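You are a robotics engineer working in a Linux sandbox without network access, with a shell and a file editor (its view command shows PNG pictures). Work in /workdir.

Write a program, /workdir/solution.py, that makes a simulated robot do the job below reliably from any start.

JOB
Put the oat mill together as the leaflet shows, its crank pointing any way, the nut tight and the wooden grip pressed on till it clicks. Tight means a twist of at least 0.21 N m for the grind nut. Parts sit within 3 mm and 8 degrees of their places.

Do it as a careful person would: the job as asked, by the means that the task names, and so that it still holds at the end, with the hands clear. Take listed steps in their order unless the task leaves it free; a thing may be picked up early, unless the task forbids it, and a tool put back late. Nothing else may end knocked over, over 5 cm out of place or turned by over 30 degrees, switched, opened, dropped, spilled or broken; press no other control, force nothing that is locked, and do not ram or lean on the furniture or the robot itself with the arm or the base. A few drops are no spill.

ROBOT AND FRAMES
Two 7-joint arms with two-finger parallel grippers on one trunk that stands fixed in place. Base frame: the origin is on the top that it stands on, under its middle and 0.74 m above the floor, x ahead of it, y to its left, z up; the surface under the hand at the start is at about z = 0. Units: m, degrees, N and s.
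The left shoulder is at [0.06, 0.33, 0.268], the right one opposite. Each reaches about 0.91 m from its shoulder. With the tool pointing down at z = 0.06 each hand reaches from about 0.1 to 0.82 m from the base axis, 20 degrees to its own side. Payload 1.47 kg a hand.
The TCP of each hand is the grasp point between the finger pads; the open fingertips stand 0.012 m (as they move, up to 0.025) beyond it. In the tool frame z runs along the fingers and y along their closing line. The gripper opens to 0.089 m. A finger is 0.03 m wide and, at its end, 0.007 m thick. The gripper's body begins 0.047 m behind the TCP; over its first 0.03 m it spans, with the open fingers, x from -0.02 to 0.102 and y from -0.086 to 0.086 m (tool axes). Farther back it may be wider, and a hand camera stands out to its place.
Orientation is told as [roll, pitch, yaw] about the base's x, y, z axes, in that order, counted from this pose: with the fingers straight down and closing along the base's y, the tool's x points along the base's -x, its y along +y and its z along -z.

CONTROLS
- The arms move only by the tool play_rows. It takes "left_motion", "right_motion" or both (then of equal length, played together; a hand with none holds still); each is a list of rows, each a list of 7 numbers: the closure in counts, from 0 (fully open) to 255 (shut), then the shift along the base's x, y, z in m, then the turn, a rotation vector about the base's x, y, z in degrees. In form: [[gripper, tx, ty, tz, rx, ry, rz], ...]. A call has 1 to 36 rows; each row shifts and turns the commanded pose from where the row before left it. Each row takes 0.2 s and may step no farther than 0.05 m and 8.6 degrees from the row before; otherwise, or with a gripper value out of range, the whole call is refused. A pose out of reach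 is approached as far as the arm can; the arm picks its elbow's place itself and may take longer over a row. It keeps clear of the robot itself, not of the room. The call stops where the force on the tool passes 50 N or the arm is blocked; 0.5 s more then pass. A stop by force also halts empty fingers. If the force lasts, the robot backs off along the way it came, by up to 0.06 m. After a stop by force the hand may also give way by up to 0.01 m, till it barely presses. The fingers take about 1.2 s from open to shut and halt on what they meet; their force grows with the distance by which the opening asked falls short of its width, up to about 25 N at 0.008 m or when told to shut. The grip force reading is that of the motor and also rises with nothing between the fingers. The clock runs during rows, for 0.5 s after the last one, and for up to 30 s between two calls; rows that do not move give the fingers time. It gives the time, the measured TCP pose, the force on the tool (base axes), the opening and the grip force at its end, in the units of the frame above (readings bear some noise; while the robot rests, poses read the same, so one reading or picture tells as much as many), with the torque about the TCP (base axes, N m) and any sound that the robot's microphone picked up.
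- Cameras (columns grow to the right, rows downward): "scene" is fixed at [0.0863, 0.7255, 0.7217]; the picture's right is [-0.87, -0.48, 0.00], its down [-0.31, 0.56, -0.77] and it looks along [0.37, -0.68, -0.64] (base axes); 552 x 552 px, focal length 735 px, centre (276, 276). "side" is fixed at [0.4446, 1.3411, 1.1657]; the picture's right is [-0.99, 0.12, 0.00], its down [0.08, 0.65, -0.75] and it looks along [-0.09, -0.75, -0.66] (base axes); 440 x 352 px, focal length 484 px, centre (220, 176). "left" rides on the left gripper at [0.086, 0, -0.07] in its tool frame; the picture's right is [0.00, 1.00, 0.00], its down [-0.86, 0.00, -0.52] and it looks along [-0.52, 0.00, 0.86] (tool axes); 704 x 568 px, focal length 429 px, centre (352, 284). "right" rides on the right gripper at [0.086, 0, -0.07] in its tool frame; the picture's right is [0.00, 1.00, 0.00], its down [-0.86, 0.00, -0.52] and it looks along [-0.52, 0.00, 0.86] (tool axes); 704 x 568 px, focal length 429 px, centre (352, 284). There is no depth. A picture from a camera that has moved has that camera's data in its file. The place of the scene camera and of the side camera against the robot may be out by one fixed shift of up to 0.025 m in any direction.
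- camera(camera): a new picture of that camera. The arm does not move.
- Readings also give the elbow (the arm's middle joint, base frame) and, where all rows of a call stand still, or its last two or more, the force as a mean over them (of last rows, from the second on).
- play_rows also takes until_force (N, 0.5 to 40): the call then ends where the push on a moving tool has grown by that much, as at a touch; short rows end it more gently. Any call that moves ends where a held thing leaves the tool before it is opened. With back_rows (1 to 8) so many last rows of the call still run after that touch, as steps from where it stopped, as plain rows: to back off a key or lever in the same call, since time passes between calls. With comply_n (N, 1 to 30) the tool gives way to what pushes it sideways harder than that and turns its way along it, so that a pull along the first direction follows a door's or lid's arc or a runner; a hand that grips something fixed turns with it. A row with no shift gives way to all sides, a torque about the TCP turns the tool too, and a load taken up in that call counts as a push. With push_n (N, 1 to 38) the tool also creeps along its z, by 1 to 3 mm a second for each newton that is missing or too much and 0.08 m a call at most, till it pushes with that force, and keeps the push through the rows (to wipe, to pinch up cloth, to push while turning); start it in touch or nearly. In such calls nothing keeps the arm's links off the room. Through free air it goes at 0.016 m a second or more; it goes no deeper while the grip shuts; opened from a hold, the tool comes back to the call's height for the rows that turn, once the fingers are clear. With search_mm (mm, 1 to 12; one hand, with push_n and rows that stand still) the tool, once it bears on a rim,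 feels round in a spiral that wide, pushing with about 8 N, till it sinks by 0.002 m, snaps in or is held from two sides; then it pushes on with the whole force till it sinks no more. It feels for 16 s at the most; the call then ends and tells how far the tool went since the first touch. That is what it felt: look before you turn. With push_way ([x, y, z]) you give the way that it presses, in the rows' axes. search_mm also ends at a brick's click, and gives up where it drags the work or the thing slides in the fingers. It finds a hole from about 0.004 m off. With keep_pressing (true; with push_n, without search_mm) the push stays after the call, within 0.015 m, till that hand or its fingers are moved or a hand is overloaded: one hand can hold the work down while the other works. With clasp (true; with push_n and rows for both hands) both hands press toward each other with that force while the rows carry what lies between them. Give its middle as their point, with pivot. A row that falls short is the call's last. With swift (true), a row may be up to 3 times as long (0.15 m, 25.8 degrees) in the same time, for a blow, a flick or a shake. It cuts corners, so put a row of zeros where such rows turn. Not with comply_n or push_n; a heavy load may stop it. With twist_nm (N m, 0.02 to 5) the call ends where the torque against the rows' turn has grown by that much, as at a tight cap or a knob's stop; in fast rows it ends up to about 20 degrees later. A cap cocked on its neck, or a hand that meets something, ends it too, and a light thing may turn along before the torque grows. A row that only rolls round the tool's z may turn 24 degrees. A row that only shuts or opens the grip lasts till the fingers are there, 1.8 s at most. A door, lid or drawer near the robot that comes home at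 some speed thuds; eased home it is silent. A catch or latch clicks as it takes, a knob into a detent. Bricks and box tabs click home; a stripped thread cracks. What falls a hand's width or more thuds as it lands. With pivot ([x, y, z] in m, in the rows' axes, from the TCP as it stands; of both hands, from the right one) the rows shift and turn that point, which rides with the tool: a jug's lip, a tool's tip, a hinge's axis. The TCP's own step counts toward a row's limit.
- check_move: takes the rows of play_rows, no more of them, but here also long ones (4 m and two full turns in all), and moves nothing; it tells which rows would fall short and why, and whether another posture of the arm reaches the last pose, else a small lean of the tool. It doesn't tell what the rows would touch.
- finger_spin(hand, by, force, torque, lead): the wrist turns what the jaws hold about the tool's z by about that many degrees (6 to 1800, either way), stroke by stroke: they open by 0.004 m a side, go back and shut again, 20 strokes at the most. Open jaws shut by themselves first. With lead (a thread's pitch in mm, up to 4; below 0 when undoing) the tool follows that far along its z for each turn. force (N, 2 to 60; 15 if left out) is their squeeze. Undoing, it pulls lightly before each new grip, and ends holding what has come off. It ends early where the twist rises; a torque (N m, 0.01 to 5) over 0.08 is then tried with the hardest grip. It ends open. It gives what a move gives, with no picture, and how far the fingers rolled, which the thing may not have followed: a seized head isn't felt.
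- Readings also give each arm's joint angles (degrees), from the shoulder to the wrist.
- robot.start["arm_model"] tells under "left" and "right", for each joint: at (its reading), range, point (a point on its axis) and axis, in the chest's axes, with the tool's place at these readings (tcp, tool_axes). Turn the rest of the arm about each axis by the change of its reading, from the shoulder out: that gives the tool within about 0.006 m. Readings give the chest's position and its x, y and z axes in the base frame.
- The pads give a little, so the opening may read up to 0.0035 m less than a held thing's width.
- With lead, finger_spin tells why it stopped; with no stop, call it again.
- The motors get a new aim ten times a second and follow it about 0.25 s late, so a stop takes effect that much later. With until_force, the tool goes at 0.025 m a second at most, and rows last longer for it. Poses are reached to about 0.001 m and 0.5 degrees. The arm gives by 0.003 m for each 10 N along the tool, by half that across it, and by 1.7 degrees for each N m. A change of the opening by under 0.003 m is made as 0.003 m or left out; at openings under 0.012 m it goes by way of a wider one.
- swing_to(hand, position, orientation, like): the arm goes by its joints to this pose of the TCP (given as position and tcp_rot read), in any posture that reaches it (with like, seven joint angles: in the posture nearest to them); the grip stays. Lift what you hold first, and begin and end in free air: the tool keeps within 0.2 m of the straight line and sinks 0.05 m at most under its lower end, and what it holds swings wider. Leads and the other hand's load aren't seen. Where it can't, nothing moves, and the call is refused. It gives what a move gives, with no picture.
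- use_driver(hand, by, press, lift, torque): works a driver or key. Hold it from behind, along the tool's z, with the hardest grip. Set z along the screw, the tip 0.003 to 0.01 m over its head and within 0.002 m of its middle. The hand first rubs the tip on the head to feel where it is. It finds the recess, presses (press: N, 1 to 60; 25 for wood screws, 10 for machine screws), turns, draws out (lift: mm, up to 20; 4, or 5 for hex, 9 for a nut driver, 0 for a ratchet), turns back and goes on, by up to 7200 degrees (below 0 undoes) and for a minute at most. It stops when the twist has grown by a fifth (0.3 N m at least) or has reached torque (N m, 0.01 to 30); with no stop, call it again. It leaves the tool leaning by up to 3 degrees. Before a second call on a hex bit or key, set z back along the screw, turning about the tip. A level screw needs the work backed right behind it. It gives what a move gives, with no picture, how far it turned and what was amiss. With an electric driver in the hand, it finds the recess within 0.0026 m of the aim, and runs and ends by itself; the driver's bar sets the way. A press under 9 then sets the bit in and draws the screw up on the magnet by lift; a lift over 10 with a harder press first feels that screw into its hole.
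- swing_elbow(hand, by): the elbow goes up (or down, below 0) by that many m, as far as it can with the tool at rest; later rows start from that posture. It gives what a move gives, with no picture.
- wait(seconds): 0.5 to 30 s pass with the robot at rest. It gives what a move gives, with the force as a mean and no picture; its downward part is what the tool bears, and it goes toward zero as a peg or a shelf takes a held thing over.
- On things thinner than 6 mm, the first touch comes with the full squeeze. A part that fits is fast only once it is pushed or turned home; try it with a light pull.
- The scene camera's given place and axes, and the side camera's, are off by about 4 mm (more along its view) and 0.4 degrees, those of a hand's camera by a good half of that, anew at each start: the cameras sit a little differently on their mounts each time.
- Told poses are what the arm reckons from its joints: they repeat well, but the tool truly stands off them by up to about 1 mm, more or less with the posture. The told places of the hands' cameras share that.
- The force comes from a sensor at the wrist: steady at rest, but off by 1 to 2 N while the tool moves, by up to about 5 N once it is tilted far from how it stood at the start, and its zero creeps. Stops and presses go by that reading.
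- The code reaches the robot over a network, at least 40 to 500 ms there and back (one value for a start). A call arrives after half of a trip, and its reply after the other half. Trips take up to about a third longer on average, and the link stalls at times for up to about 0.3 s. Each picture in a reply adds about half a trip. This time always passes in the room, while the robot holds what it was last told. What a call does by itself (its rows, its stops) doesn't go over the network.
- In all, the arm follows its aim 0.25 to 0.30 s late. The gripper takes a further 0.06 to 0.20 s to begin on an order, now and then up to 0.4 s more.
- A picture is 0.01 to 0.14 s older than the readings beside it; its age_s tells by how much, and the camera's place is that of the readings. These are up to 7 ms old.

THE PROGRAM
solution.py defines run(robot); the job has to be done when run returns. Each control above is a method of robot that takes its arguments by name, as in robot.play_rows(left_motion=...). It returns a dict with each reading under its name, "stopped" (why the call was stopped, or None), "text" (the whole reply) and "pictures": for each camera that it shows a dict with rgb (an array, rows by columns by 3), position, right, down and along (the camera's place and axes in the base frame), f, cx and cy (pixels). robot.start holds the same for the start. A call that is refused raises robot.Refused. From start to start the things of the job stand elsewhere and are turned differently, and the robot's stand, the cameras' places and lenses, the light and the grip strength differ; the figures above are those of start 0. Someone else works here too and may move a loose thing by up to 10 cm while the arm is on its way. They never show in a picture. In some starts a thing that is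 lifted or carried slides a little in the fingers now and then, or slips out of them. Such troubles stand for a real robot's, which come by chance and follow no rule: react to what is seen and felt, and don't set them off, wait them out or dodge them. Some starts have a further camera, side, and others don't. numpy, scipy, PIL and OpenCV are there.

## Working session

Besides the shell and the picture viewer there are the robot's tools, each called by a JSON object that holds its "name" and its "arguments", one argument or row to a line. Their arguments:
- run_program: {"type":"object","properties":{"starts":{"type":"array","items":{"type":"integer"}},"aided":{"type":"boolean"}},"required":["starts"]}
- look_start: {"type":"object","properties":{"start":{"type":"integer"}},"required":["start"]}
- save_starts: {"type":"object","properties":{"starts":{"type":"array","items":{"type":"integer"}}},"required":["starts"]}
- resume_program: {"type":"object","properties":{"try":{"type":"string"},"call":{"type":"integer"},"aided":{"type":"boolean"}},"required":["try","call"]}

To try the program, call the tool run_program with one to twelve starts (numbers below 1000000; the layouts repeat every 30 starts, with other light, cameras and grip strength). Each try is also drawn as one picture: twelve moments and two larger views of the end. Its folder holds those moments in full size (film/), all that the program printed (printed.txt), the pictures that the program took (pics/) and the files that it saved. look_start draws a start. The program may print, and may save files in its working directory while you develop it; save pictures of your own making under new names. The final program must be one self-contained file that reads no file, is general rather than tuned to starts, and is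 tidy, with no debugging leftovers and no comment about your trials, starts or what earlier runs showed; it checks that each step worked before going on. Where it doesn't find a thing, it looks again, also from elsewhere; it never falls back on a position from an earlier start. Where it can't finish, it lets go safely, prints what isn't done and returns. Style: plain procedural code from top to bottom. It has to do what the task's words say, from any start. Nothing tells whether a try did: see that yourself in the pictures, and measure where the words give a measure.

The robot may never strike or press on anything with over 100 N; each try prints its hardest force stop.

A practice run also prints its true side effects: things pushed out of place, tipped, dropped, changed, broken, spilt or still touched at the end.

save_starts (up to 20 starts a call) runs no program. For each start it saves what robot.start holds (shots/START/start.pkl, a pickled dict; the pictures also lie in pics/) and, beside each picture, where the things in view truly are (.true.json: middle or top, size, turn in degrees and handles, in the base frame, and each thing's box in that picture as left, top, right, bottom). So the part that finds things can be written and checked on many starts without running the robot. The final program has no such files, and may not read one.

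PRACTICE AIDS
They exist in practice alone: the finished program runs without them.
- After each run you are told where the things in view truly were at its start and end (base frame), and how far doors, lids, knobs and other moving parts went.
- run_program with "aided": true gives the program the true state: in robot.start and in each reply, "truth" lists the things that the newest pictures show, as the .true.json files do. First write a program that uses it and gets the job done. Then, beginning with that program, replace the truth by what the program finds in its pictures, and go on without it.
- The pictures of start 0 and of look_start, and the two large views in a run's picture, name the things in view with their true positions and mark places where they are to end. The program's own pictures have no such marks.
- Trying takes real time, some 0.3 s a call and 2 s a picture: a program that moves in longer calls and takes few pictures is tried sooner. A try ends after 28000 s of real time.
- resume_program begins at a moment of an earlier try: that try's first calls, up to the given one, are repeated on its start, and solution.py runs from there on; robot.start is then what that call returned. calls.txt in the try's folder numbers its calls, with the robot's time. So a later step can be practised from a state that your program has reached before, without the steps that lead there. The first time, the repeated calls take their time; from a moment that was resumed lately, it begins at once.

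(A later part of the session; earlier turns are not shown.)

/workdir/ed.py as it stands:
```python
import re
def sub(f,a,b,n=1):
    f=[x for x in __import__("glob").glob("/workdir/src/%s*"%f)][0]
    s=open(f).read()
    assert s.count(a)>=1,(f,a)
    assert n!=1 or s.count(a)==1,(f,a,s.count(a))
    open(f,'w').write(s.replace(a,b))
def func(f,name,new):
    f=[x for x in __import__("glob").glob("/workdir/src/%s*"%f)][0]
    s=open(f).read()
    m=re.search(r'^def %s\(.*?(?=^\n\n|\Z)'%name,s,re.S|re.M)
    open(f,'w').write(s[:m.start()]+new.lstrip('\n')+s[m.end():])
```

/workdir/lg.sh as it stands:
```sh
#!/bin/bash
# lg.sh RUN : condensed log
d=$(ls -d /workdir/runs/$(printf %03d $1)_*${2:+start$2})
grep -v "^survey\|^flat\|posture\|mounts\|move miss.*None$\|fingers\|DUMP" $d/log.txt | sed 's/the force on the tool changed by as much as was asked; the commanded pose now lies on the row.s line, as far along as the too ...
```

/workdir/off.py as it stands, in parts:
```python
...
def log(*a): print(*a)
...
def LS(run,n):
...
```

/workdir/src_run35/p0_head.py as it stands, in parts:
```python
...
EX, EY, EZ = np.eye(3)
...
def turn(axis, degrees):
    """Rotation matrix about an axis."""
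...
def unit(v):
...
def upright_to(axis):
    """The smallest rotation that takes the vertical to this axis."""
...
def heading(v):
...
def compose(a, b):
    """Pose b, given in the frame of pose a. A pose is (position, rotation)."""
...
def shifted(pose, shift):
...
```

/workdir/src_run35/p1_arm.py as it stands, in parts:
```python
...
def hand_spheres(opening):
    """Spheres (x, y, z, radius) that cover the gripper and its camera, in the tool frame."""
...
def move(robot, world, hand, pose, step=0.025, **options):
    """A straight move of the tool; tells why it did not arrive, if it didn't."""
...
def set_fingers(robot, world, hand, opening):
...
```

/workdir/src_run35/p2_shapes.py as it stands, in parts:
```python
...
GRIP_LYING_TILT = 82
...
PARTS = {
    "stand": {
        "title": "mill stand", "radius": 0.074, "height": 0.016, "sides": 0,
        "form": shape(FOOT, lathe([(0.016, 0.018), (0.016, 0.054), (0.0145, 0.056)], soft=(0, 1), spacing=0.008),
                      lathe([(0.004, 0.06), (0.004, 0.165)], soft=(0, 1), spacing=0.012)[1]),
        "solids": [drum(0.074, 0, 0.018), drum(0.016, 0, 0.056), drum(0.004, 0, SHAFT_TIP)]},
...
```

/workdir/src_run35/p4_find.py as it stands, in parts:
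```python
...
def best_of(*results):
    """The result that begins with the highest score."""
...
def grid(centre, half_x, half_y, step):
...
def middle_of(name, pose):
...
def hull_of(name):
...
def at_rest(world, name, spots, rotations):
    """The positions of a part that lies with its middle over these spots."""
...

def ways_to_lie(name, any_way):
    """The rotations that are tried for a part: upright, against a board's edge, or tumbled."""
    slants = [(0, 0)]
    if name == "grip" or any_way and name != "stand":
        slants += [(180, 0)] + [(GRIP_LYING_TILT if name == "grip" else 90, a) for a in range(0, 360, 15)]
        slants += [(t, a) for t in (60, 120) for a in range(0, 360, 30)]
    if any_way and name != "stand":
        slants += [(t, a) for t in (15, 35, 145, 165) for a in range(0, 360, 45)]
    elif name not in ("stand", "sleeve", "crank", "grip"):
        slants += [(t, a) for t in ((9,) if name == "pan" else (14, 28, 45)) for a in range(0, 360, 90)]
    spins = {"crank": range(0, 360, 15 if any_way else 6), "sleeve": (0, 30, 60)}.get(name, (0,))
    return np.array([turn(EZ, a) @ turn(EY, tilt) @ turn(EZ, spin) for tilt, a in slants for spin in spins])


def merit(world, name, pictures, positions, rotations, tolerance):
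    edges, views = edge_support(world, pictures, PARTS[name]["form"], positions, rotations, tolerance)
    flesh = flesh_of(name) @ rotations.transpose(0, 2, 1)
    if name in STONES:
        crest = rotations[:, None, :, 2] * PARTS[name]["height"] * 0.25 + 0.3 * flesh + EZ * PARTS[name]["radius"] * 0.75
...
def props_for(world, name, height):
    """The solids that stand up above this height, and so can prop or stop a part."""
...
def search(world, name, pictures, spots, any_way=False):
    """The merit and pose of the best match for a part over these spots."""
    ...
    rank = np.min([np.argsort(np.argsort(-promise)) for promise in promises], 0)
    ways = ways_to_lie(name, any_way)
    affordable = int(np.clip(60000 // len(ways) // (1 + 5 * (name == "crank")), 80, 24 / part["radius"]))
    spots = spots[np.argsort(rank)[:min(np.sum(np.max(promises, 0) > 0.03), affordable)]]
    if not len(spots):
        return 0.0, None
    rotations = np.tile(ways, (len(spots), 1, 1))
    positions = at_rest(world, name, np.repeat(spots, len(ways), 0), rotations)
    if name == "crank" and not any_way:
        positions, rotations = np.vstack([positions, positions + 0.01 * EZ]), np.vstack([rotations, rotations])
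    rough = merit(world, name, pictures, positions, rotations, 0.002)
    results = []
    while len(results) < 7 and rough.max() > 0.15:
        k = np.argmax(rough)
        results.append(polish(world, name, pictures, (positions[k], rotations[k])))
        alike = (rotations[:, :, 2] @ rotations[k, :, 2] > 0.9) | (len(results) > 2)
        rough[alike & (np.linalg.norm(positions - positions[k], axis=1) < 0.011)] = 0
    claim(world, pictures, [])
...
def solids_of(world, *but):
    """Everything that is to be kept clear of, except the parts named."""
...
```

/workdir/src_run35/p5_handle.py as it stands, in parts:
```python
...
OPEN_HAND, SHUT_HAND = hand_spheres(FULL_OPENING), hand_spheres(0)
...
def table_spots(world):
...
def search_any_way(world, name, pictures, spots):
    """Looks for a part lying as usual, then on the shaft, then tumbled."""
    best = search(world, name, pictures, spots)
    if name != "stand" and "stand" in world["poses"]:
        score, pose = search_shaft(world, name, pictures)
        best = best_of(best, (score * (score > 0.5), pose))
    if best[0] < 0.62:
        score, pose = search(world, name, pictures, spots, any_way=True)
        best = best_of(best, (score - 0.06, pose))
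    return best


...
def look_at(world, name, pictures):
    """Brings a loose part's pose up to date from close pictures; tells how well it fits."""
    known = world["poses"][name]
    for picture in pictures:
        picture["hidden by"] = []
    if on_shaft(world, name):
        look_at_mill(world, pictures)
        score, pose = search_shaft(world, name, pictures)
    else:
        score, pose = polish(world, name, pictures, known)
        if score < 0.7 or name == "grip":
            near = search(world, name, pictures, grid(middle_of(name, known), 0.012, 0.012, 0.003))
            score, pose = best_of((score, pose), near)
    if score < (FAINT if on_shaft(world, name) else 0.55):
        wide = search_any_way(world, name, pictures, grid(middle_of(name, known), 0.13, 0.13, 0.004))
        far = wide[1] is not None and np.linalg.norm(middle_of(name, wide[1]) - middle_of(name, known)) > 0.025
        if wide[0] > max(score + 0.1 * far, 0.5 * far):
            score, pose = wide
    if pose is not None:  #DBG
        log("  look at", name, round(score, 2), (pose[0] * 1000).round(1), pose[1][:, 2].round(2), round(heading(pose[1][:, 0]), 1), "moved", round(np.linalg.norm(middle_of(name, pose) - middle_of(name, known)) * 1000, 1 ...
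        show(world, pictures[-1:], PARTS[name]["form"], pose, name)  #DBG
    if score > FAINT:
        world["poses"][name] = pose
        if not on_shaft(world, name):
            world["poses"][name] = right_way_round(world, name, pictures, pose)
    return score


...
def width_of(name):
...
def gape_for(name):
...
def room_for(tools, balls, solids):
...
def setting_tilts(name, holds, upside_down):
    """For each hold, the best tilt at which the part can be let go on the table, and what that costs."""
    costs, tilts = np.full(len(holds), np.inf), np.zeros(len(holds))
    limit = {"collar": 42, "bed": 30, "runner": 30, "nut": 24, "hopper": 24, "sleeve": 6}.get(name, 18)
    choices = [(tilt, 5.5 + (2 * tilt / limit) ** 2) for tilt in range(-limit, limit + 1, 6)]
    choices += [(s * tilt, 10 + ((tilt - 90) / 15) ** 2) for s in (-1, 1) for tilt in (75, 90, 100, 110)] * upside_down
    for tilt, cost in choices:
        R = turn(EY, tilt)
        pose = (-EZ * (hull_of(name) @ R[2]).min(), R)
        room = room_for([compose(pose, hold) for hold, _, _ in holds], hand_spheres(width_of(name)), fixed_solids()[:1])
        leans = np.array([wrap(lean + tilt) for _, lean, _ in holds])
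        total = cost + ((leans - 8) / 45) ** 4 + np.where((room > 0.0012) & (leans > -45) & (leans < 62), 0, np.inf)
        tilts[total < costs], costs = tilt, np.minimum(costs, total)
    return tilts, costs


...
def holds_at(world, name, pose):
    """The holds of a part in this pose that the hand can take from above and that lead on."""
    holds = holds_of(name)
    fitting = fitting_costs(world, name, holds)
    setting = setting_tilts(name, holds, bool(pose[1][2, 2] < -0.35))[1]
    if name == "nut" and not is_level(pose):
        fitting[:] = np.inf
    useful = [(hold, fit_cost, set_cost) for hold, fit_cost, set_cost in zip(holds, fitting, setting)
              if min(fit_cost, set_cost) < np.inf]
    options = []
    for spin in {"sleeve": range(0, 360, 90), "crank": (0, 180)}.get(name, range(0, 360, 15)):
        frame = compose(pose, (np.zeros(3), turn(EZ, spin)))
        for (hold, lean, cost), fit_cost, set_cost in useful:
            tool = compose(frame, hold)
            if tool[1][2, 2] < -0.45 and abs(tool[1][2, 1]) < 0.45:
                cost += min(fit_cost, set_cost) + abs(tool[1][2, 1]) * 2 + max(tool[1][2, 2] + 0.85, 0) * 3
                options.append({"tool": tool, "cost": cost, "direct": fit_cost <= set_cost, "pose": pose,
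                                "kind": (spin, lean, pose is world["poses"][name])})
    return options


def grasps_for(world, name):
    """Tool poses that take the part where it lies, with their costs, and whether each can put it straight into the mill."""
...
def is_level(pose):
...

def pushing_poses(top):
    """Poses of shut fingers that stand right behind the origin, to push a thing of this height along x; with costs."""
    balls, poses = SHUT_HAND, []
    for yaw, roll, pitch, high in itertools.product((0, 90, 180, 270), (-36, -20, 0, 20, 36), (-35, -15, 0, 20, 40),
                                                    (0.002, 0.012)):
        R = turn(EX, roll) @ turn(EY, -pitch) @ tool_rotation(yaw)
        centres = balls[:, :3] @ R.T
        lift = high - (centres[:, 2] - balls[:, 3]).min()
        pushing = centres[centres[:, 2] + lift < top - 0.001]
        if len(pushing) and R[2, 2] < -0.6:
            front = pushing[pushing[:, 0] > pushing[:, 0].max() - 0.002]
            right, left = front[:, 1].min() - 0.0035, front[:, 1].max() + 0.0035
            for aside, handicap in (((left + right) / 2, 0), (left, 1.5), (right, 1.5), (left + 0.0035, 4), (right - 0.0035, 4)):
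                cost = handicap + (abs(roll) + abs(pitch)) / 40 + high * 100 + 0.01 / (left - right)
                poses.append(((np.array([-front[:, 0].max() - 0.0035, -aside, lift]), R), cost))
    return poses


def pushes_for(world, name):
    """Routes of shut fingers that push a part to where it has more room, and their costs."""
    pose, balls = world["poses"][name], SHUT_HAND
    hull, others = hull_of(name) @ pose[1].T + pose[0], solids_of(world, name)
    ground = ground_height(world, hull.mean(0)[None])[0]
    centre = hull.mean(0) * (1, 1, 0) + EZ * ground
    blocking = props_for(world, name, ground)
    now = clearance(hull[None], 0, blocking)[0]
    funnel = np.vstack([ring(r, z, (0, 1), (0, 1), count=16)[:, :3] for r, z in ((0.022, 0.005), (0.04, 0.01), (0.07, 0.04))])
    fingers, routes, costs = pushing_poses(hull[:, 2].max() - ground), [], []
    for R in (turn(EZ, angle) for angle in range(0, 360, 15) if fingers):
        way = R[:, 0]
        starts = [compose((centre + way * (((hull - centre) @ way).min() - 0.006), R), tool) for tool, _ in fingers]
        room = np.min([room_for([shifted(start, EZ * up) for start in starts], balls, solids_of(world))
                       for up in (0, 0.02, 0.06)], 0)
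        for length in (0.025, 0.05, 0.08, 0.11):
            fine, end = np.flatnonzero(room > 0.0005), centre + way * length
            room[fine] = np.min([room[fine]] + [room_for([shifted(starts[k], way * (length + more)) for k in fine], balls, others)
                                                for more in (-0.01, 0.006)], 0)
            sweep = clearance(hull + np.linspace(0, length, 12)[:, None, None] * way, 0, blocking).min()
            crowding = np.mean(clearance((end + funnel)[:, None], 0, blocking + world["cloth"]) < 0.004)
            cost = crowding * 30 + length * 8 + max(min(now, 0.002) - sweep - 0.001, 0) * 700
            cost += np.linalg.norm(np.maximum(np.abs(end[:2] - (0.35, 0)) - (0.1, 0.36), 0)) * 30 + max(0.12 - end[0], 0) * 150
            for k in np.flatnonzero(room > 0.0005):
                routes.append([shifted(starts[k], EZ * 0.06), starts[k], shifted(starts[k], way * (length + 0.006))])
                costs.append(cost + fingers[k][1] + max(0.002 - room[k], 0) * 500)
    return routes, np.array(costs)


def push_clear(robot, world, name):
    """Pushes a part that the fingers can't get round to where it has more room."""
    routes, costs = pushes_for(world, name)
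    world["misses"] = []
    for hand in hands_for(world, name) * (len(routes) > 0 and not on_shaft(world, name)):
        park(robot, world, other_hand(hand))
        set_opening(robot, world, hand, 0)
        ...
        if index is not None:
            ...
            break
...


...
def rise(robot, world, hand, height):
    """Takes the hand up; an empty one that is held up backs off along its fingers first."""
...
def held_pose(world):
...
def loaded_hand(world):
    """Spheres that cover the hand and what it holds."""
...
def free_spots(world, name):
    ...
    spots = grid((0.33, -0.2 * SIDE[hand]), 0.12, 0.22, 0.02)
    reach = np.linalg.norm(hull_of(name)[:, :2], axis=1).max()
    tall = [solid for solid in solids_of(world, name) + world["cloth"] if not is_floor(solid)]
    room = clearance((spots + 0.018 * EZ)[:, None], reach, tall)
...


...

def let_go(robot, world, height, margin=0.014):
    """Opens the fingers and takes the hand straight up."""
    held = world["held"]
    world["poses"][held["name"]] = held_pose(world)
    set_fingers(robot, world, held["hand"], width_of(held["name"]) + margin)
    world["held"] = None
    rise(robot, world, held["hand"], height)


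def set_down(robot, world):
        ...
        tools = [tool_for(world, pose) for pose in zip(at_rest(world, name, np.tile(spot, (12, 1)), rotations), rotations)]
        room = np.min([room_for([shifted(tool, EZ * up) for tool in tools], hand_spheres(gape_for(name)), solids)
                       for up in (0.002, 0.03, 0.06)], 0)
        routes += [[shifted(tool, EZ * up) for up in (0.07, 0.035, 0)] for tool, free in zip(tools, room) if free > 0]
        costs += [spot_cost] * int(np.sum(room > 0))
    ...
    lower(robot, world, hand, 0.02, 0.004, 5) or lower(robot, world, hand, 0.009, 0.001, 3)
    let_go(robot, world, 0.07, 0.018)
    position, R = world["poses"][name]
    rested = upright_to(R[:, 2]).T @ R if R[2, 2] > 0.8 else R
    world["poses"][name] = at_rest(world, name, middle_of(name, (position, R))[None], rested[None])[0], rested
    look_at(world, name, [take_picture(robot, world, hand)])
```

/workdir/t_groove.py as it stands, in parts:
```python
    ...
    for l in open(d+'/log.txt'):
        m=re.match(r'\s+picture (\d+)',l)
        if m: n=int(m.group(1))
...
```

{"name": "run_program", "arguments": {
  "starts": [1,3,8,10,15,21],
  "aided": true
}}

```text
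start 1: the program ran to its end; ended at 1373 s after 627 calls; force stops 0; side effects: none; picture: runs/035_start1/film.png
truly, at the start (base frame, m): mill stand middle [0.216, -0.03, 0.085], turned 72.0 degrees; flour pan middle [0.339, 0.374, 0.023], turned 111.0 degrees; grey bed stone middle [0.18, 0.204, 0.019], turned -13.0 degrees; square drive sleeve middle [0.368, -0.345, 0.044], turned -90.0 degrees; beige runner stone middle [0.198, 0.3, 0.021], turned -80.0 degrees; copper hopper middle [0.288, -0.215, 0.026], turned -90.0 degrees; black crank middle [0.368, -0.224, 0.033], turned -90.0 degrees; white collar middle [0.101, -0.243, 0.005], turned 102.0 degrees; grind nut middle [0.19, -0.276, 0.018], turned 57.0 degrees; wooden grip middle [0.34, -0.424, 0.017], turned -107.0 degrees; oat mill leaflet middle [0.55, -0.03, 0.133], turned -90.0 degrees; parts board middle [0.293, -0.275, 0.013], turned -90.0 degrees; parts board middle [0.277, 0.283, 0.005], turned -80.0 degrees; teal washcloth middle [0.255, -0.48, 0.023], its own corners [[0.25, -0.489, 0.003], [0.363, -0.502, 0.005], [0.303, -0.533, 0.036], [0.126, -0.507, 0.003]], 26% lying open
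truly, at the end (base frame, m): mill stand middle [0.216, -0.03, 0.085], turned 72.0 degrees; flour pan middle [0.216, -0.03, 0.031], turned -114.0 degrees; grey bed stone middle [0.216, -0.031, 0.065], turned 31.0 degrees; square drive sleeve middle [0.216, -0.031, 0.107], turned -16.0 degrees; beige runner stone middle [0.217, -0.031, 0.085], turned -106.0 degrees; copper hopper middle [0.216, -0.03, 0.112], turned -106.0 degrees; black crank middle [0.244, -0.038, 0.14], turned -14.0 degrees; white collar middle [0.216, -0.031, 0.148], turned 69.0 degrees; grind nut middle [0.216, -0.03, 0.16], turned -38.0 degrees; wooden grip middle [0.28, -0.047, 0.151], turned 157.0 degrees
test drop crank 1
Mishap: the black crank is not in the fingers
Mishap: the fingers can't get round the white collar
Mishap: the fingers can't get round the white collar
test drop nut 0
Mishap: the grind nut is not in the fingers
The oat mill is put together.

start 3: the program ran to its end; ended at 650 s after 293 calls; force stops 0; side effects: none; picture: runs/035_start3/film.png
truly, at the start (base frame, m): mill stand middle [0.281, -0.06, 0.085], turned 17.0 degrees; flour pan middle [0.451, 0.335, 0.022], turned -103.0 degrees; grey bed stone middle [0.213, 0.131, 0.016], turned -128.0 degrees; square drive sleeve middle [0.418, -0.395, 0.044], turned -90.0 degrees; beige runner stone middle [0.246, 0.233, 0.021], turned -68.0 degrees; copper hopper middle [0.248, -0.43, 0.026], turned 173.0 degrees; black crank middle [0.418, -0.274, 0.033], turned -90.0 degrees; white collar middle [0.183, -0.327, 0.005], turned -125.0 degrees; grind nut middle [0.211, -0.243, 0.009], turned -106.0 degrees; wooden grip middle [0.347, -0.349, 0.023], turned 110.0 degrees; parts board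 middle [0.348, 0.218, 0.005], turned -93.0 degrees; parts board middle [0.343, -0.325, 0.013], turned -90.0 degrees; oat mill leaflet middle [0.601, -0.036, 0.133], turned -90.0 degrees; teal washcloth middle [0.305, -0.53, 0.023], its own corners [[0.3, -0.539, 0.003], [0.413, -0.552, 0.005], [0.354, -0.583, 0.036], [0.176, -0.557, 0.003]], 26% lying open
truly, at the end (base frame, m): mill stand middle [0.281, -0.06, 0.085], turned 17.0 degrees; flour pan middle [0.281, -0.059, 0.031], turned 167.0 degrees; grey bed stone middle [0.281, -0.06, 0.065], turned -85.0 degrees; square drive sleeve middle [0.281, -0.06, 0.108], turned -29.0 degrees; beige runner stone middle [0.281, -0.06, 0.085], turned -29.0 degrees; copper hopper middle [0.281, -0.059, 0.112], turned 151.0 degrees; black crank middle [0.404, -0.092, 0.009], turned -54.0 degrees; white collar middle [0.183, -0.327, 0.005], turned -125.0 degrees; grind nut middle [0.211, -0.243, 0.009], turned -107.0 degrees; wooden grip middle [0.341, -0.348, 0.023], turned 166.0 degrees; bath bomb press leaflet middle [0.592, 0.4, 0.893], turned -90.0 degrees
test drop crank 2
Mishap: the black crank is not in the fingers
Mishap: the fingers can't get round the black crank
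Mishap: there is no place for the black crank
Mishap: there is no place for the black crank
Mishap: the black crank can't be put on with this hold
Mishap: there is no place for the black crank
Mishap: the black crank can't be put on with this hold
Mishap: there is no place for the black crank
Mishap: the black crank can't be put on with this hold
Mishap: there is no place for the black crank
Mishap: the black crank can't be put on with this hold
Mishap: there is no place for the black crank
Mishap: the black crank can't be put on with this hold
Mishap: there is no place for the black crank
Mishap: the black crank can't be put on with this hold
Mishap: there is no place for the black crank
Mishap: there is no place for the black crank
Stopped, as the black crank can't be put on with this hold. Not done: black crank, white collar, grind nut, wooden grip.

start 8: the program ran to its end; ended at 1665 s after 751 calls; force stops 0; side effects: none; picture: runs/035_start8/film.png
truly, at the start (base frame, m): mill stand middle [0.201, -0.116, 0.085], turned -153.0 degrees; flour pan middle [0.347, 0.276, 0.023], turned -157.0 degrees; grey bed stone middle [0.206, 0.088, 0.019], turned 137.0 degrees; square drive sleeve middle [0.368, -0.445, 0.044], turned -90.0 degrees; beige runner stone middle [0.141, 0.224, 0.011], turned 131.0 degrees; copper hopper middle [0.298, -0.344, 0.026], turned 51.0 degrees; black crank middle [0.368, -0.324, 0.033], turned -90.0 degrees; white collar middle [0.167, -0.348, 0.011], turned 41.0 degrees; grind nut middle [0.213, -0.305, 0.018], turned -90.0 degrees; wooden grip middle [0.405, -0.435, 0.023], turned 46.0 degrees; teal washcloth middle [0.255, -0.58, 0.023], its own corners [[0.25, -0.589, 0.003], [0.363, -0.602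, 0.005], [0.304, -0.633, 0.036], [0.126, -0.607, 0.003]], 26% lying open; parts board middle [0.293, -0.375, 0.013], turned -90.0 degrees; oat mill leaflet middle [0.542, -0.143, 0.133], turned -88.0 degrees; parts board middle [0.293, 0.175, 0.005], turned -90.0 degrees
truly, at the end (base frame, m): mill stand middle [0.201, -0.116, 0.085], turned -153.0 degrees; flour pan middle [0.201, -0.117, 0.031], turned 22.0 degrees; grey bed stone middle [0.201, -0.116, 0.065], turned 136.0 degrees; square drive sleeve middle [0.2, -0.116, 0.108], turned -32.0 degrees; beige runner stone middle [0.201, -0.116, 0.085], turned 149.0 degrees; copper hopper middle [0.199, -0.116, 0.112], turned 58.0 degrees; black crank middle [0.224, -0.132, 0.141], turned -32.0 degrees; white collar middle [0.2, -0.116, 0.149], turned -28.0 degrees; grind nut middle [0.221, -0.16, 0.035], turned -144.0 degrees; wooden grip middle [0.407, -0.43, 0.023], turned 70.0 degrees
test drop crank 1
Mishap: the black crank is not in the fingers
test drop nut 2
Mishap: the grind nut is not in the fingers
Mishap: the grind nut is not where it seemed to be
Mishap: the fingers can't get round the grind nut
Mishap: the fingers can't get round the grind nut
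Mishap: the fingers can't get round the grind nut
Mishap: the fingers can't get round the grind nut
Mishap: the fingers can't get round the grind nut
Mishap: the grind nut is not where it seemed to be
Mishap: the fingers can't get round the grind nut
Stopped, as the fingers can't get round the grind nut. Not done: grind nut, wooden grip.

start 10: the program ran to its end; ended at 1005 s after 364 calls; force stops 0; side effects: none; picture: runs/035_start10/film.png
truly, at the start (base frame, m): mill stand middle [0.213, 0.055, 0.085], turned -6.0 degrees; flour pan middle [0.342, 0.35, 0.023], turned 26.0 degrees; grey bed stone middle [0.139, 0.222, 0.009], turned -88.0 degrees; square drive sleeve middle [0.368, -0.345, 0.044], turned -90.0 degrees; beige runner stone middle [0.218, 0.305, 0.021], turned -90.0 degrees; copper hopper middle [0.288, -0.215, 0.026], turned -90.0 degrees; black crank middle [0.368, -0.224, 0.033], turned -90.0 degrees; white collar middle [0.166, -0.288, 0.01], turned 75.0 degrees; grind nut middle [0.186, -0.207, 0.018], turned -90.0 degrees; wooden grip middle [0.311, -0.333, 0.023], turned 14.0 degrees; oat mill leaflet middle [0.536, -0.054, 0.133], turned -88.0 degrees; parts board middle [0.293, 0.275, 0.005], turned -90.0 degrees; parts board middle [0.293, -0.275, 0.013], turned -90.0 degrees
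truly, at the end (base frame, m): mill stand middle [0.213, 0.055, 0.085], turned -6.0 degrees; flour pan middle [0.213, 0.054, 0.031], turned -168.0 degrees; grey bed stone middle [0.213, 0.054, 0.065], turned -43.0 degrees; square drive sleeve middle [0.213, 0.054, 0.108], turned -16.0 degrees; beige runner stone middle [0.214, 0.054, 0.085], turned 73.0 degrees; copper hopper middle [0.214, 0.055, 0.112], turned -16.0 degrees; black crank middle [0.288, -0.11, 0.012], turned -160.0 degrees; white collar middle [0.166, -0.288, 0.01], turned 74.0 degrees; grind nut middle [0.186, -0.207, 0.018], turned -90.0 degrees; wooden grip middle [0.314, -0.328, 0.023], turned 58.0 degrees
test drop crank 0
Mishap: the black crank is not in the fingers
Mishap: the fingers can't get round the black crank
Mishap: the fingers can't get round the black crank
Mishap: the fingers can't get round the black crank
Mishap: the fingers can't get round the black crank
Mishap: the fingers can't get round the black crank
Mishap: the fingers can't get round the black crank
Stopped, as the fingers can't get round the black crank. Not done: black crank, white collar, grind nut, wooden grip.

start 15: the program ran to its end; ended at 1995 s after 892 calls; force stops 0; side effects: none; picture: runs/035_start15/film.png
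truly, at the start (base frame, m): mill stand middle [0.39, -0.044, 0.085], turned 93.0 degrees; flour pan middle [0.435, 0.382, 0.023], turned 19.0 degrees; grey bed stone middle [0.322, 0.185, 0.019], turned -83.0 degrees; square drive sleeve middle [0.472, -0.349, 0.044], turned -94.0 degrees; beige runner stone middle [0.275, 0.288, 0.021], turned -135.0 degrees; copper hopper middle [0.307, -0.392, 0.024], turned 74.0 degrees; black crank middle [0.48, -0.228, 0.033], turned -94.0 degrees; white collar middle [0.283, -0.186, 0.012], turned 79.0 degrees; grind nut middle [0.304, -0.249, 0.018], turned -123.0 degrees; wooden grip middle [0.472, -0.431, 0.013], turned -130.0 degrees; parts board middle [0.402, -0.274, 0.013], turned -94.0 degrees; parts board middle [0.383, 0.263, 0.005], turned -83.0 degrees; oat mill leaflet middle [0.652, -0.008, 0.133], turned -90.0 degrees; teal washcloth middle [0.355, -0.48, 0.023], its own corners [[0.35, -0.489, 0.003], [0.463, -0.502, 0.005], [0.404, -0.533, 0.036], [0.226, -0.507, 0.003]], 26% lying open
truly, at the end (base frame, m): mill stand middle [0.39, -0.044, 0.085], turned 93.0 degrees; flour pan middle [0.39, -0.045, 0.031], turned -56.0 degrees; grey bed stone middle [0.39, -0.044, 0.065], turned -129.0 degrees; square drive sleeve middle [0.39, -0.044, 0.108], turned -46.0 degrees; beige runner stone middle [0.39, -0.045, 0.085], turned -138.0 degrees; copper hopper middle [0.39, -0.044, 0.112], turned 132.0 degrees; black crank middle [0.37, -0.064, 0.13], turned -136.0 degrees; white collar middle [0.39, -0.044, 0.15], turned -20.0 degrees; grind nut middle [0.062, 0.041, 0.008], turned 94.0 degrees; wooden grip middle [0.472, -0.431, 0.013], turned -130.0 degrees
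test drop crank 1
Mishap: the black crank is not in the fingers
test drop nut 1
Mishap: the grind nut is not in the fingers
Mishap: the grind nut is not where it seemed to be
Mishap: the grind nut is not in the fingers
Mishap: the grind nut is not where it seemed to be
Mishap: the grind nut is not in the fingers
Mishap: the grind nut is not where it seemed to be
Mishap: the fingers can't get round the grind nut
Mishap: the grind nut is not in the fingers
Mishap: the grind nut is not where it seemed to be
Mishap: the grind nut is not where it seemed to be
Mishap: the grind nut is not where it seemed to be
Stopped, as the grind nut is not where it seemed to be. Not done: grind nut, wooden grip.

start 21: the program ran to its end; ended at 965 s after 424 calls; force stops 0; side effects: none; picture: runs/035_start21/film.png
truly, at the start (base frame, m): mill stand middle [0.33, -0.072, 0.085], turned 65.0 degrees; flour pan middle [0.473, 0.266, 0.023], turned 180.0 degrees; grey bed stone middle [0.193, 0.133, 0.009], turned -146.0 degrees; square drive sleeve middle [0.418, -0.395, 0.044], turned -90.0 degrees; beige runner stone middle [0.199, 0.234, 0.011], turned 164.0 degrees; copper hopper middle [0.318, -0.231, 0.026], turned 140.0 degrees; black crank middle [0.418, -0.274, 0.033], turned -90.0 degrees; white collar middle [0.162, -0.237, 0.005], turned -169.0 degrees; grind nut middle [0.165, -0.292, 0.008], turned -72.0 degrees; wooden grip middle [0.287, -0.384, 0.023], turned 178.0 degrees; oat mill leaflet middle [0.598, -0.04, 0.133], turned -90.0 degrees; parts board middle [0.343, -0.325, 0.013], turned -90.0 degrees; parts board middle [0.348, 0.198, 0.005], turned -92.0 degrees; teal washcloth middle [0.305, -0.53, 0.023], its own corners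 [[0.3, -0.539, 0.003], [0.413, -0.552, 0.005], [0.354, -0.583, 0.036], [0.176, -0.557, 0.003]], 26% lying open
truly, at the end (base frame, m): mill stand middle [0.33, -0.072, 0.085], turned 65.0 degrees; flour pan middle [0.331, -0.072, 0.031], turned 120.0 degrees; grey bed stone middle [0.331, -0.072, 0.065], turned -102.0 degrees; square drive sleeve middle [0.33, -0.072, 0.108], turned -32.0 degrees; beige runner stone middle [0.33, -0.073, 0.085], turned -122.0 degrees; copper hopper middle [0.33, -0.072, 0.112], turned 58.0 degrees; black crank middle [0.315, -0.097, 0.14], turned -123.0 degrees; white collar middle [0.33, -0.072, 0.148], turned 176.0 degrees; grind nut middle [0.33, -0.072, 0.16], turned 9.0 degrees; wooden grip middle [0.295, -0.128, 0.151], turned -131.0 degrees; bath bomb press leaflet middle [0.592, 0.4, 0.893], turned -90.0 degrees
test drop crank 1
Mishap: the black crank is not in the fingers
test drop nut 1
Mishap: the grind nut is not in the fingers
The oat mill is put together.
```

```bash
cd /workdir && for s in 3 10 15; do echo == $s; W=150 ./lg.sh 35 $s | sed -n '/^DROP crank/,/===== collar/p' | grep -E "^DROP|MISHAP|set down|grasp crank|push|find again|look at|in hand|closed|fitting" | sed 's/ cpu.*//; s/total.*//; s/(array.*ERR/ERR/; s/moved [0-9.]* //' | head -15; done
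```

```text
== 3
DROP crank 2 [ 0.3359 -0.0516 0.1836]
find again crank right 0.62 ERR [1.4 1.8 1.2] tilt 171/173
find again crank left 0.7 ERR [ 0.7 -1.7 0.5] tilt 172/173
 look at crank 0.73 [345.5 1.3 17.8] [ 0.08 -0.1 -0.99] -52.5 ERR [ 0. -0.8 0.2] tilt 172/173
 look at crank 0.67 [345.7 1.3 17.5] [ 0.09 -0.08 -0.99] -52.3 ERR [ 0.4 -0.6 -0.4] tilt 173/173
 push crank [0.3323 0.0365 0.0268] [ 0.3753 -0.0379 0.0268] [ 0. 0. -1.] 1.5542857142857396
 look at crank 0.71 [386.9 -66.7 19. ] [ 0.06 -0.1 -0.99] -54.8 ERR [-0.8 0.5 0.9] tilt 173/173
 look at crank 0.69 [387.3 -67.2 18. ] [ 0.06 -0.1 -0.99] -54.8 ERR [-0.3 0. -0.1] tilt 173/173
 look at crank 0.82 [387.1 -67.3 18.1] [ 0.12 -0.07 -0.99] -54.3 ERR [0.3 0.5 0.3] tilt 172/173
 look at crank 0.71 [387.2 -67.4 17.9] [ 0.1 -0.07 -0.99] -54.4 ERR [ 0.2 0.3 -0.2] tilt 173/173
 grasp crank right (0, 130, True) direct False 13.64 of 10 
 look at crank 0.81 [387.3 -67.5 17.5] [ 0.09 -0.08 -0.99] -54.5 ERR [ 0.2 0. -0.3] tilt 172/173
 look at crank 0.72 [387.3 -67.6 17.8] [ 0.08 -0.08 -0.99] -54.5 ERR [ 0. -0. -0.4] tilt 173/173
 closed 0.032 [-0.6 -0.1 -0.1] hold [-1.7212 0. 17.9417] was y -0.3610480023268914
 in hand 0.0 0.69 [ 0.6125 -0.4848 -0.6303] [-0.0051 0.2114 -0.1975]
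== 10
DROP crank 0 [ 0.3673 -0.1958 0.1049]
find again crank right 0.61 ERR [-3. 1.7 0.1] tilt 89/90
find again crank left 0.61 ERR [-3. 1.7 0.1] tilt 89/90
 look at crank 0.63 [ 381.2 -109.6 20.4] [ 0.99 -0.16 0.03] -99.0 ERR [-3. 0.8 2.5] tilt 88/90
 look at crank 0.46 [ 381.6 -109.4 19.1] [ 0.98 -0.17 0.02] -99.8 ERR [-3. 0.9 1.9] tilt 88/90
 push crank [ 0.4081 -0.1995 0.0368] [ 0.3801 -0.151 0.0368] [ 0. 0. -1.] 2.314285714285714
 look at crank 0.23 [376.8 -79.1 0. ] [0. 0. 1.] -100.8 ERR [-8.7 10.4 0.5] tilt 0/90
 look at crank 0.78 [382.7 -86.8 21.9] [ 0.9 -0.44 -0.02] -116.5 ERR [1.3 0.3 3.3] tilt 91/90
 look at crank 0.54 [382.9 -84.7 15.9] [ 0.87 -0.48 0.1 ] -118.2 ERR [0.1 1.9 3.4] tilt 83/90
 look at crank 0.84 [380.4 -86.9 15.4] [ 0.91 -0.42 0.01] -114.9 ERR [-0.4 -0.3 0.1] tilt 89/90
 push crank [ 0.4029 -0.1384 0.0268] [ 0.3198 -0.1161 0.0268] [ 0. 0. -1.] 1.4282352941176724
 look at crank 0.75 [357.5 -76.9 16.9] [ 0.34 -0.94 0.02] -159.8 ERR [-0.2 0.4 1.3] tilt 88/90
 look at crank 0.79 [358. -77.5 15.6] [ 0.34 -0.94 0.01] -160.3 ERR [ 0.1 -0. 0.3] tilt 89/90
 look at crank 0.81 [358.2 -77.4 15.8] [ 0.33 -0.94 0.02] -160.4 ERR [0.3 0.1 0.6] tilt 89/90
 look at crank 0.81 [358. -77.4 15.8] [ 0.34 -0.94 0.01] -160.1 ERR [0.2 0. 0.5] tilt 89/90
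== 15
DROP crank 1 [ 0.5265 -0.0685 0.2701]
find again crank right 0.45 ERR [10.5 2.4 32.2] tilt 88/174
find again crank left 0.68 ERR [39.4 11.7 7.3] tilt 8/174
 look at crank 0.67 [503.6 30.6 1.9] [0.1 0.1 0.99] -120.1 ERR [-0.6 2. 9.3] tilt 8/174
 look at crank 0.57 [504. 30.4 2. ] [0.09 0.1 0.99] -120.6 ERR [-0.5 2. 9.4] tilt 8/174
 grasp crank left (0, 0, True) direct True 1.19 of 28 
 look at crank 0.58 [504.1 30.3 2. ] [0.09 0.11 0.99] -120.5 ERR [-0.4 2. 9.5] tilt 8/174
 look at crank 0.59 [504.2 30. 2.1] [0.08 0.13 0.99] -120.4 ERR [-0.3 1.9 9.8] tilt 8/174
 closed 0.0319 [-0.3 -0.1 0.6] hold [-0.4946 0. 29.6835] was y -0.2827923747751315
 fitting room 0.0051 lean 0.1
 in hand 0.0 0.48 [ 0.1918 0.3115 -1.428 ] [0.0606 0.4309 0.5209]
 in hand 0.05 0.48 [-0.435 0.209 -2.0346] [0.0292 5.4545 0.2351]
 look at crank 0.46 [389.4 -44.6 128.1] [ 0. -0. 1.] -137.5 ERR [-1. -0.2 10.6] tilt 0/174
```

```bash
cd /workdir && python3 - <<'EOF'
from ed import *
func('p4','ways_to_lie','''
def ways_to_lie(name, any_way):
    """The rotations that are tried for a part: upright, against a board's edge, or tumbled."""
    if name == "crank":
        tumbled = [(roll, pitch + off) for roll, pitch in ((0, 0), (180, -7), (90, 7), (-90, 7)) for off in (-12, 0, 12)]
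        return np.array([turn(EZ, yaw) @ turn(EY, pitch) @ turn(EX, roll)
                         for roll, pitch in (tumbled if any_way else [(0, 0)]) for yaw in range(0, 360, 6)])
    slants = [(0, 0)]
    if name == "grip" or any_way and name != "stand":
        slants += [(180, 0)] + [(GRIP_LYING_TILT if name == "grip" else 90, a) for a in range(0, 360, 15)]
        slants += [(t, a) for t in (60, 120) for a in range(0, 360, 30)]
    if any_way and name != "stand":
        slants += [(t, a) for t in (15, 35, 145, 165) for a in range(0, 360, 45)]
    elif name not in ("stand", "sleeve", "grip"):
        slants += [(t, a) for t in ((9,) if name == "pan" else (14, 28, 45)) for a in range(0, 360, 90)]
    spins = (0, 30, 60) if name == "sleeve" else (0,)
    return np.array([turn(EZ, a) @ turn(EY, tilt) @ turn(EZ, spin) for tilt, a in slants for spin in spins])
''')
sub('p4','''    if name == "crank" and not any_way:
        positions,''','''    if name == "crank":
        positions,''')
sub('p5','''    if best[0] < 0.62:
        score, pose = search(world, name, pictures, spots, any_way=True)
        best = best_of(best, (score - 0.06, pose))
''','''    if best[0] < (0.8 if name == "crank" else 0.62):
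        score, pose = search(world, name, pictures, spots, any_way=True)
        best = best_of(best, (score - 0.06 * (name != "crank"), pose))
''')
sub('p5','''        if score < 0.7 or name == "grip":
            near = search(world, name, pictures, grid(middle_of(name, known), 0.012, 0.012, 0.003))
''','''        if score < 0.7 or name == "grip" or name == "crank" and not is_level(pose):
            near = search(world, name, pictures, grid(middle_of(name, known), 0.012, 0.012, 0.003), name == "crank")
''')
sub('p5','''    choices += [(s * tilt, 10 + ((tilt - 90) / 15) ** 2) for s in (-1, 1) for tilt in (75, 90, 100, 110)] * upside_down
''','''    if upside_down and name == "crank":
        choices += [(-68, 10), (-72, 11), (-76, 13)]
    elif upside_down:
        choices += [(s * tilt, 10 + ((tilt - 90) / 15) ** 2) for s in (-1, 1) for tilt in (75, 90, 100, 110)]
''')
sub('p5','''    for spin in {"sleeve": range(0, 360, 90), "crank": (0, 180)}.get(name, range(0, 360, 15)):
''','''    spins = {"sleeve": range(0, 360, 90), "crank": (0, 180) if pose[1][2, 2] > 0 else (0,)}
    for spin in spins.get(name, range(0, 360, 15)):
''')
sub('p5','''def pushing_poses(top):''','''def pushing_poses(top, heights):''')
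sub('p5','''    for yaw, roll, pitch, high in itertools.product((0, 90, 180, 270), (-36, -20, 0, 20, 36), (-35, -15, 0, 20, 40),
                                                    (0.002, 0.012)):
''','''    for yaw, roll, pitch, high in itertools.product(range(0, 360, 90), (-36, -20, 0, 20, 36), (-35, -15, 0, 20, 40), heights):
''')
sub('p5','''pushing_poses(hull[:, 2].max() - ground), [], []''','''pushing_poses(hull[:, 2].max() - ground, (0.002, 0.012)), [], []''')
sub('p5','''def push_clear(robot, world, name):
    """Pushes a part that the fingers can't get round to where it has more room."""
    routes, costs = pushes_for(world, name)
''','''def tipping_pushes(world):
    """Routes of shut fingers that tip the crank from its side onto its base, and their costs."""
    position, R = world["poses"]["crank"]
    radius, way = PARTS["crank"]["radius"], unit(R[:, 2] * (-1, -1, 0))
    behind = position + R[:, 2] * (PARTS["crank"]["height"] + 0.006) - EZ * radius, turn(EZ, heading(way))
    fingers = pushing_poses(2 * radius, (1.35 * radius,))
    starts = [compose(behind, tool) for tool, _ in fingers]
    routes = [[shifted(start, EZ * 0.06), start, shifted(start, way * 0.026)] for start in starts]
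    room = np.min([room_for([route[k] for route in routes], SHUT_HAND, solids_of(world, *but))
                   for k, but in enumerate(([], [], ["crank"]))], 0)
    fine = np.flatnonzero(room > 0.0015)
    return [routes[k] for k in fine], np.array([fingers[k][1] for k in fine])


def push_clear(robot, world, name):
    """Pushes a part that the fingers can't get round onto its base, or to where it has more room."""
    on_its_side = name == "crank" and abs(world["poses"][name][1][2, 1]) > 0.7
    routes, costs = tipping_pushes(world) if on_its_side else ([], [])
    if not routes:
        routes, costs = pushes_for(world, name)
''')
sub('p5','''    reach = np.linalg.norm(hull_of(name)[:, :2], axis=1).max()
''','''    reach = PARTS[name]["radius"] + 0.025 * (name == "crank")
''')
sub('p5','''        room = np.min([room_for([shifted(tool, EZ * up) for tool in tools], hand_spheres(gape_for(name)), solids)
                       for up in (0.002, 0.03, 0.06)], 0)
''','''        room = np.min([room_for([shifted(tool, EZ * up) for tool in tools], hand_spheres(gape_for(name)), solids)
                       for up in (0.002, 0.03, 0.06)] + [room_for(tools, loaded_hand(world), props_for(world, name, 1))], 0)
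''')
sub('p5','''def let_go(robot, world, height, margin=0.014):
    """Opens the fingers and takes the hand straight up."""
    held = world["held"]
    world["poses"][held["name"]] = held_pose(world)
    set_fingers(robot, world, held["hand"], width_of(held["name"]) + margin)
    world["held"] = None
    rise(robot, world, held["hand"], height)
''','''def let_go(robot, world, height, margin=0.014, back=0.0):
    """Opens the fingers, draws them back by so much and takes the hand straight up."""
    name, hand = world["held"]["name"], world["held"]["hand"]
    world["poses"][name] = held_pose(world)
    set_fingers(robot, world, hand, width_of(name) + margin)
    world["held"], tool = None, world["aim"][hand]
    if back:
        move(robot, world, hand, shifted(tool, -back * tool[1][:, 2]), 0.005, until_force=8)
    rise(robot, world, hand, height)
''')
sub('p5','''    let_go(robot, world, 0.07, 0.018)
    position, R = world["poses"][name]
    rested = upright_to(R[:, 2]).T @ R if R[2, 2] > 0.8 else R
    world["poses"][name] = at_rest(world, name, middle_of(name, (position, R))[None], rested[None])[0], rested
''','''    topples = name == "crank" and abs(tilt) > 45
    let_go(robot, world, 0.07, 0.018, 0.075 * topples)
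    position, R = world["poses"][name]
    rested = upright_to(R[:, 2]).T @ R if R[2, 2] > 0.8 or topples else R
    middle = middle_of(name, (position, R)) + rested[:, 0] * 0.02 * topples
    world["poses"][name] = at_rest(world, name, middle[None], rested[None])[0], rested
''')
EOF
cat > t_crank.py <<'EOF'
exec(open('off.py').read())
import time,re
for run in ((35,15),(35,3),(35,10),(35,1)):
    L=open('runs/%03d_start%d/log.txt'%run).read(); L=L[L.index('DROP crank'):]
    ns=[int(x) for x in re.findall(r'picture (\d+)',L)][:8]
    pics=[LS(run,n)[0] for n in ns[:3]]; w=LS(run,ns[2])[1]
    t=time.time(); s,pose=search_any_way(w,'crank',pics,table_spots(w)); print(run,ns[:3],round(s,2),pose[0].round(3),pose[1][2].round(2),round(time.time()-t,1))
    p,w=LS(run,ns[7])
    if 'crank' in w['poses']:
        t=time.time(); s=look_at(w,'crank',[p]); pose=w['poses']['crank']; print('  close',round(s,2),pose[0].round(3),pose[1][2].round(2),round(time.time()-t,1),'grasps',[(g['kind'][:2],round(g['cost'],1)) for g in grasps_for(w,'crank')][:4], len(tipping_pushes(w)[0]) if abs(pose[1][2,1])>0.7 else '')
EOF
python3 t_crank.py | grep -v "on shaft\|look at"; ls runs/035_start3/*.pkl | grep world | tr '\n' ' '; cat res.sh
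```

```text
(35, 15) [44, 45, 46] 0.58 [0.488 0.02  0.016] [-0.13  0.99 -0.02] 6.6
  close 0.75 [0.506 0.032 0.018] [ 0.12  0.01 -0.99] 4.2 grasps [] 
(35, 3) [44, 45, 46] 0.6 [0.347 0.004 0.018] [ 0.12 -0.02 -0.99] 11.6
  close 0.76 [0.346 0.001 0.018] [ 0.12 -0.03 -0.99] 4.2 grasps [] 
(35, 10) [42, 43, 44] 0.82 [ 0.383 -0.109  0.016] [ 0.03 -1.    0.01] 12.3
  close 0.85 [ 0.384 -0.11   0.016] [ 0.05 -1.   -0.01] 4.3 grasps [] 241
(35, 1) [42, 43, 44] 0.53 [0.221 0.008 0.037] [-0.14  0.99 -0.1 ] 11.1
  close 0.9 [0.307 0.09  0.   ] [-0.  0.  1.] 0.0 grasps [((0, -30), np.float64(4.7)), ((0, -25), np.float64(3.0)), ((0, -20), np.float64(2.7)), ((0, -15), np.float64(2.4))] 
runs/035_start3/world_bed.pkl runs/035_start3/world_crank.pkl runs/035_start3/world_hopper.pkl runs/035_start3/world_mishap1.pkl runs/035_start3/world_mishap2.pkl runs/035_start3/world_mishap3.pkl runs/035_start3/world_mishap4.pkl runs/035_start3/world_mishap5.pkl runs/035_start3/world_mishap6.pkl runs/035_start3/world_mishap7.pkl runs/035_start3/world_mishap8.pkl runs/035_start3/world_mishap9.pkl runs/035_start3/world_pan.pkl runs/035_start3/world_runner.pkl runs/035_start3/world_sleeve.pkl #!/bin/bash
# res.sh RUN TAG [experiment file] : builds solution.py to resume from world_TAG.pkl; prints the call number
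./mk.sh
[ -n "$3" ] && cat src/$3 >> solution.py
python3 - "$1" "$2" <<'P'
import sys,glob,base64,zlib,pickle
d=[x for x in glob.glob("/workdir/runs/%03d_*"%int(sys.argv[1].split(":")[0])) if ":" not in sys.argv[1] or x.endswith("start"+sys.argv[1].split(":")[1])][0]
b=open(d+'/world_%s.pkl'%sys.argv[2],'rb').read()
open('/workdir/solution.py','a').write('import base64,zlib\nRESUME=zlib.decompress(base64.b64decode(%r))\n'%base64.b64encode(zlib.compress(b)))
t=pickle.loads(b)['reading']['t']
L=[l.split() for l in open(d+'/calls.txt') if l.strip() and l.split()[0].isdigit()]
print(d,'t',t,[' '.join(l) for l in L if abs(float(l[1])-t)<0.7])
P
```

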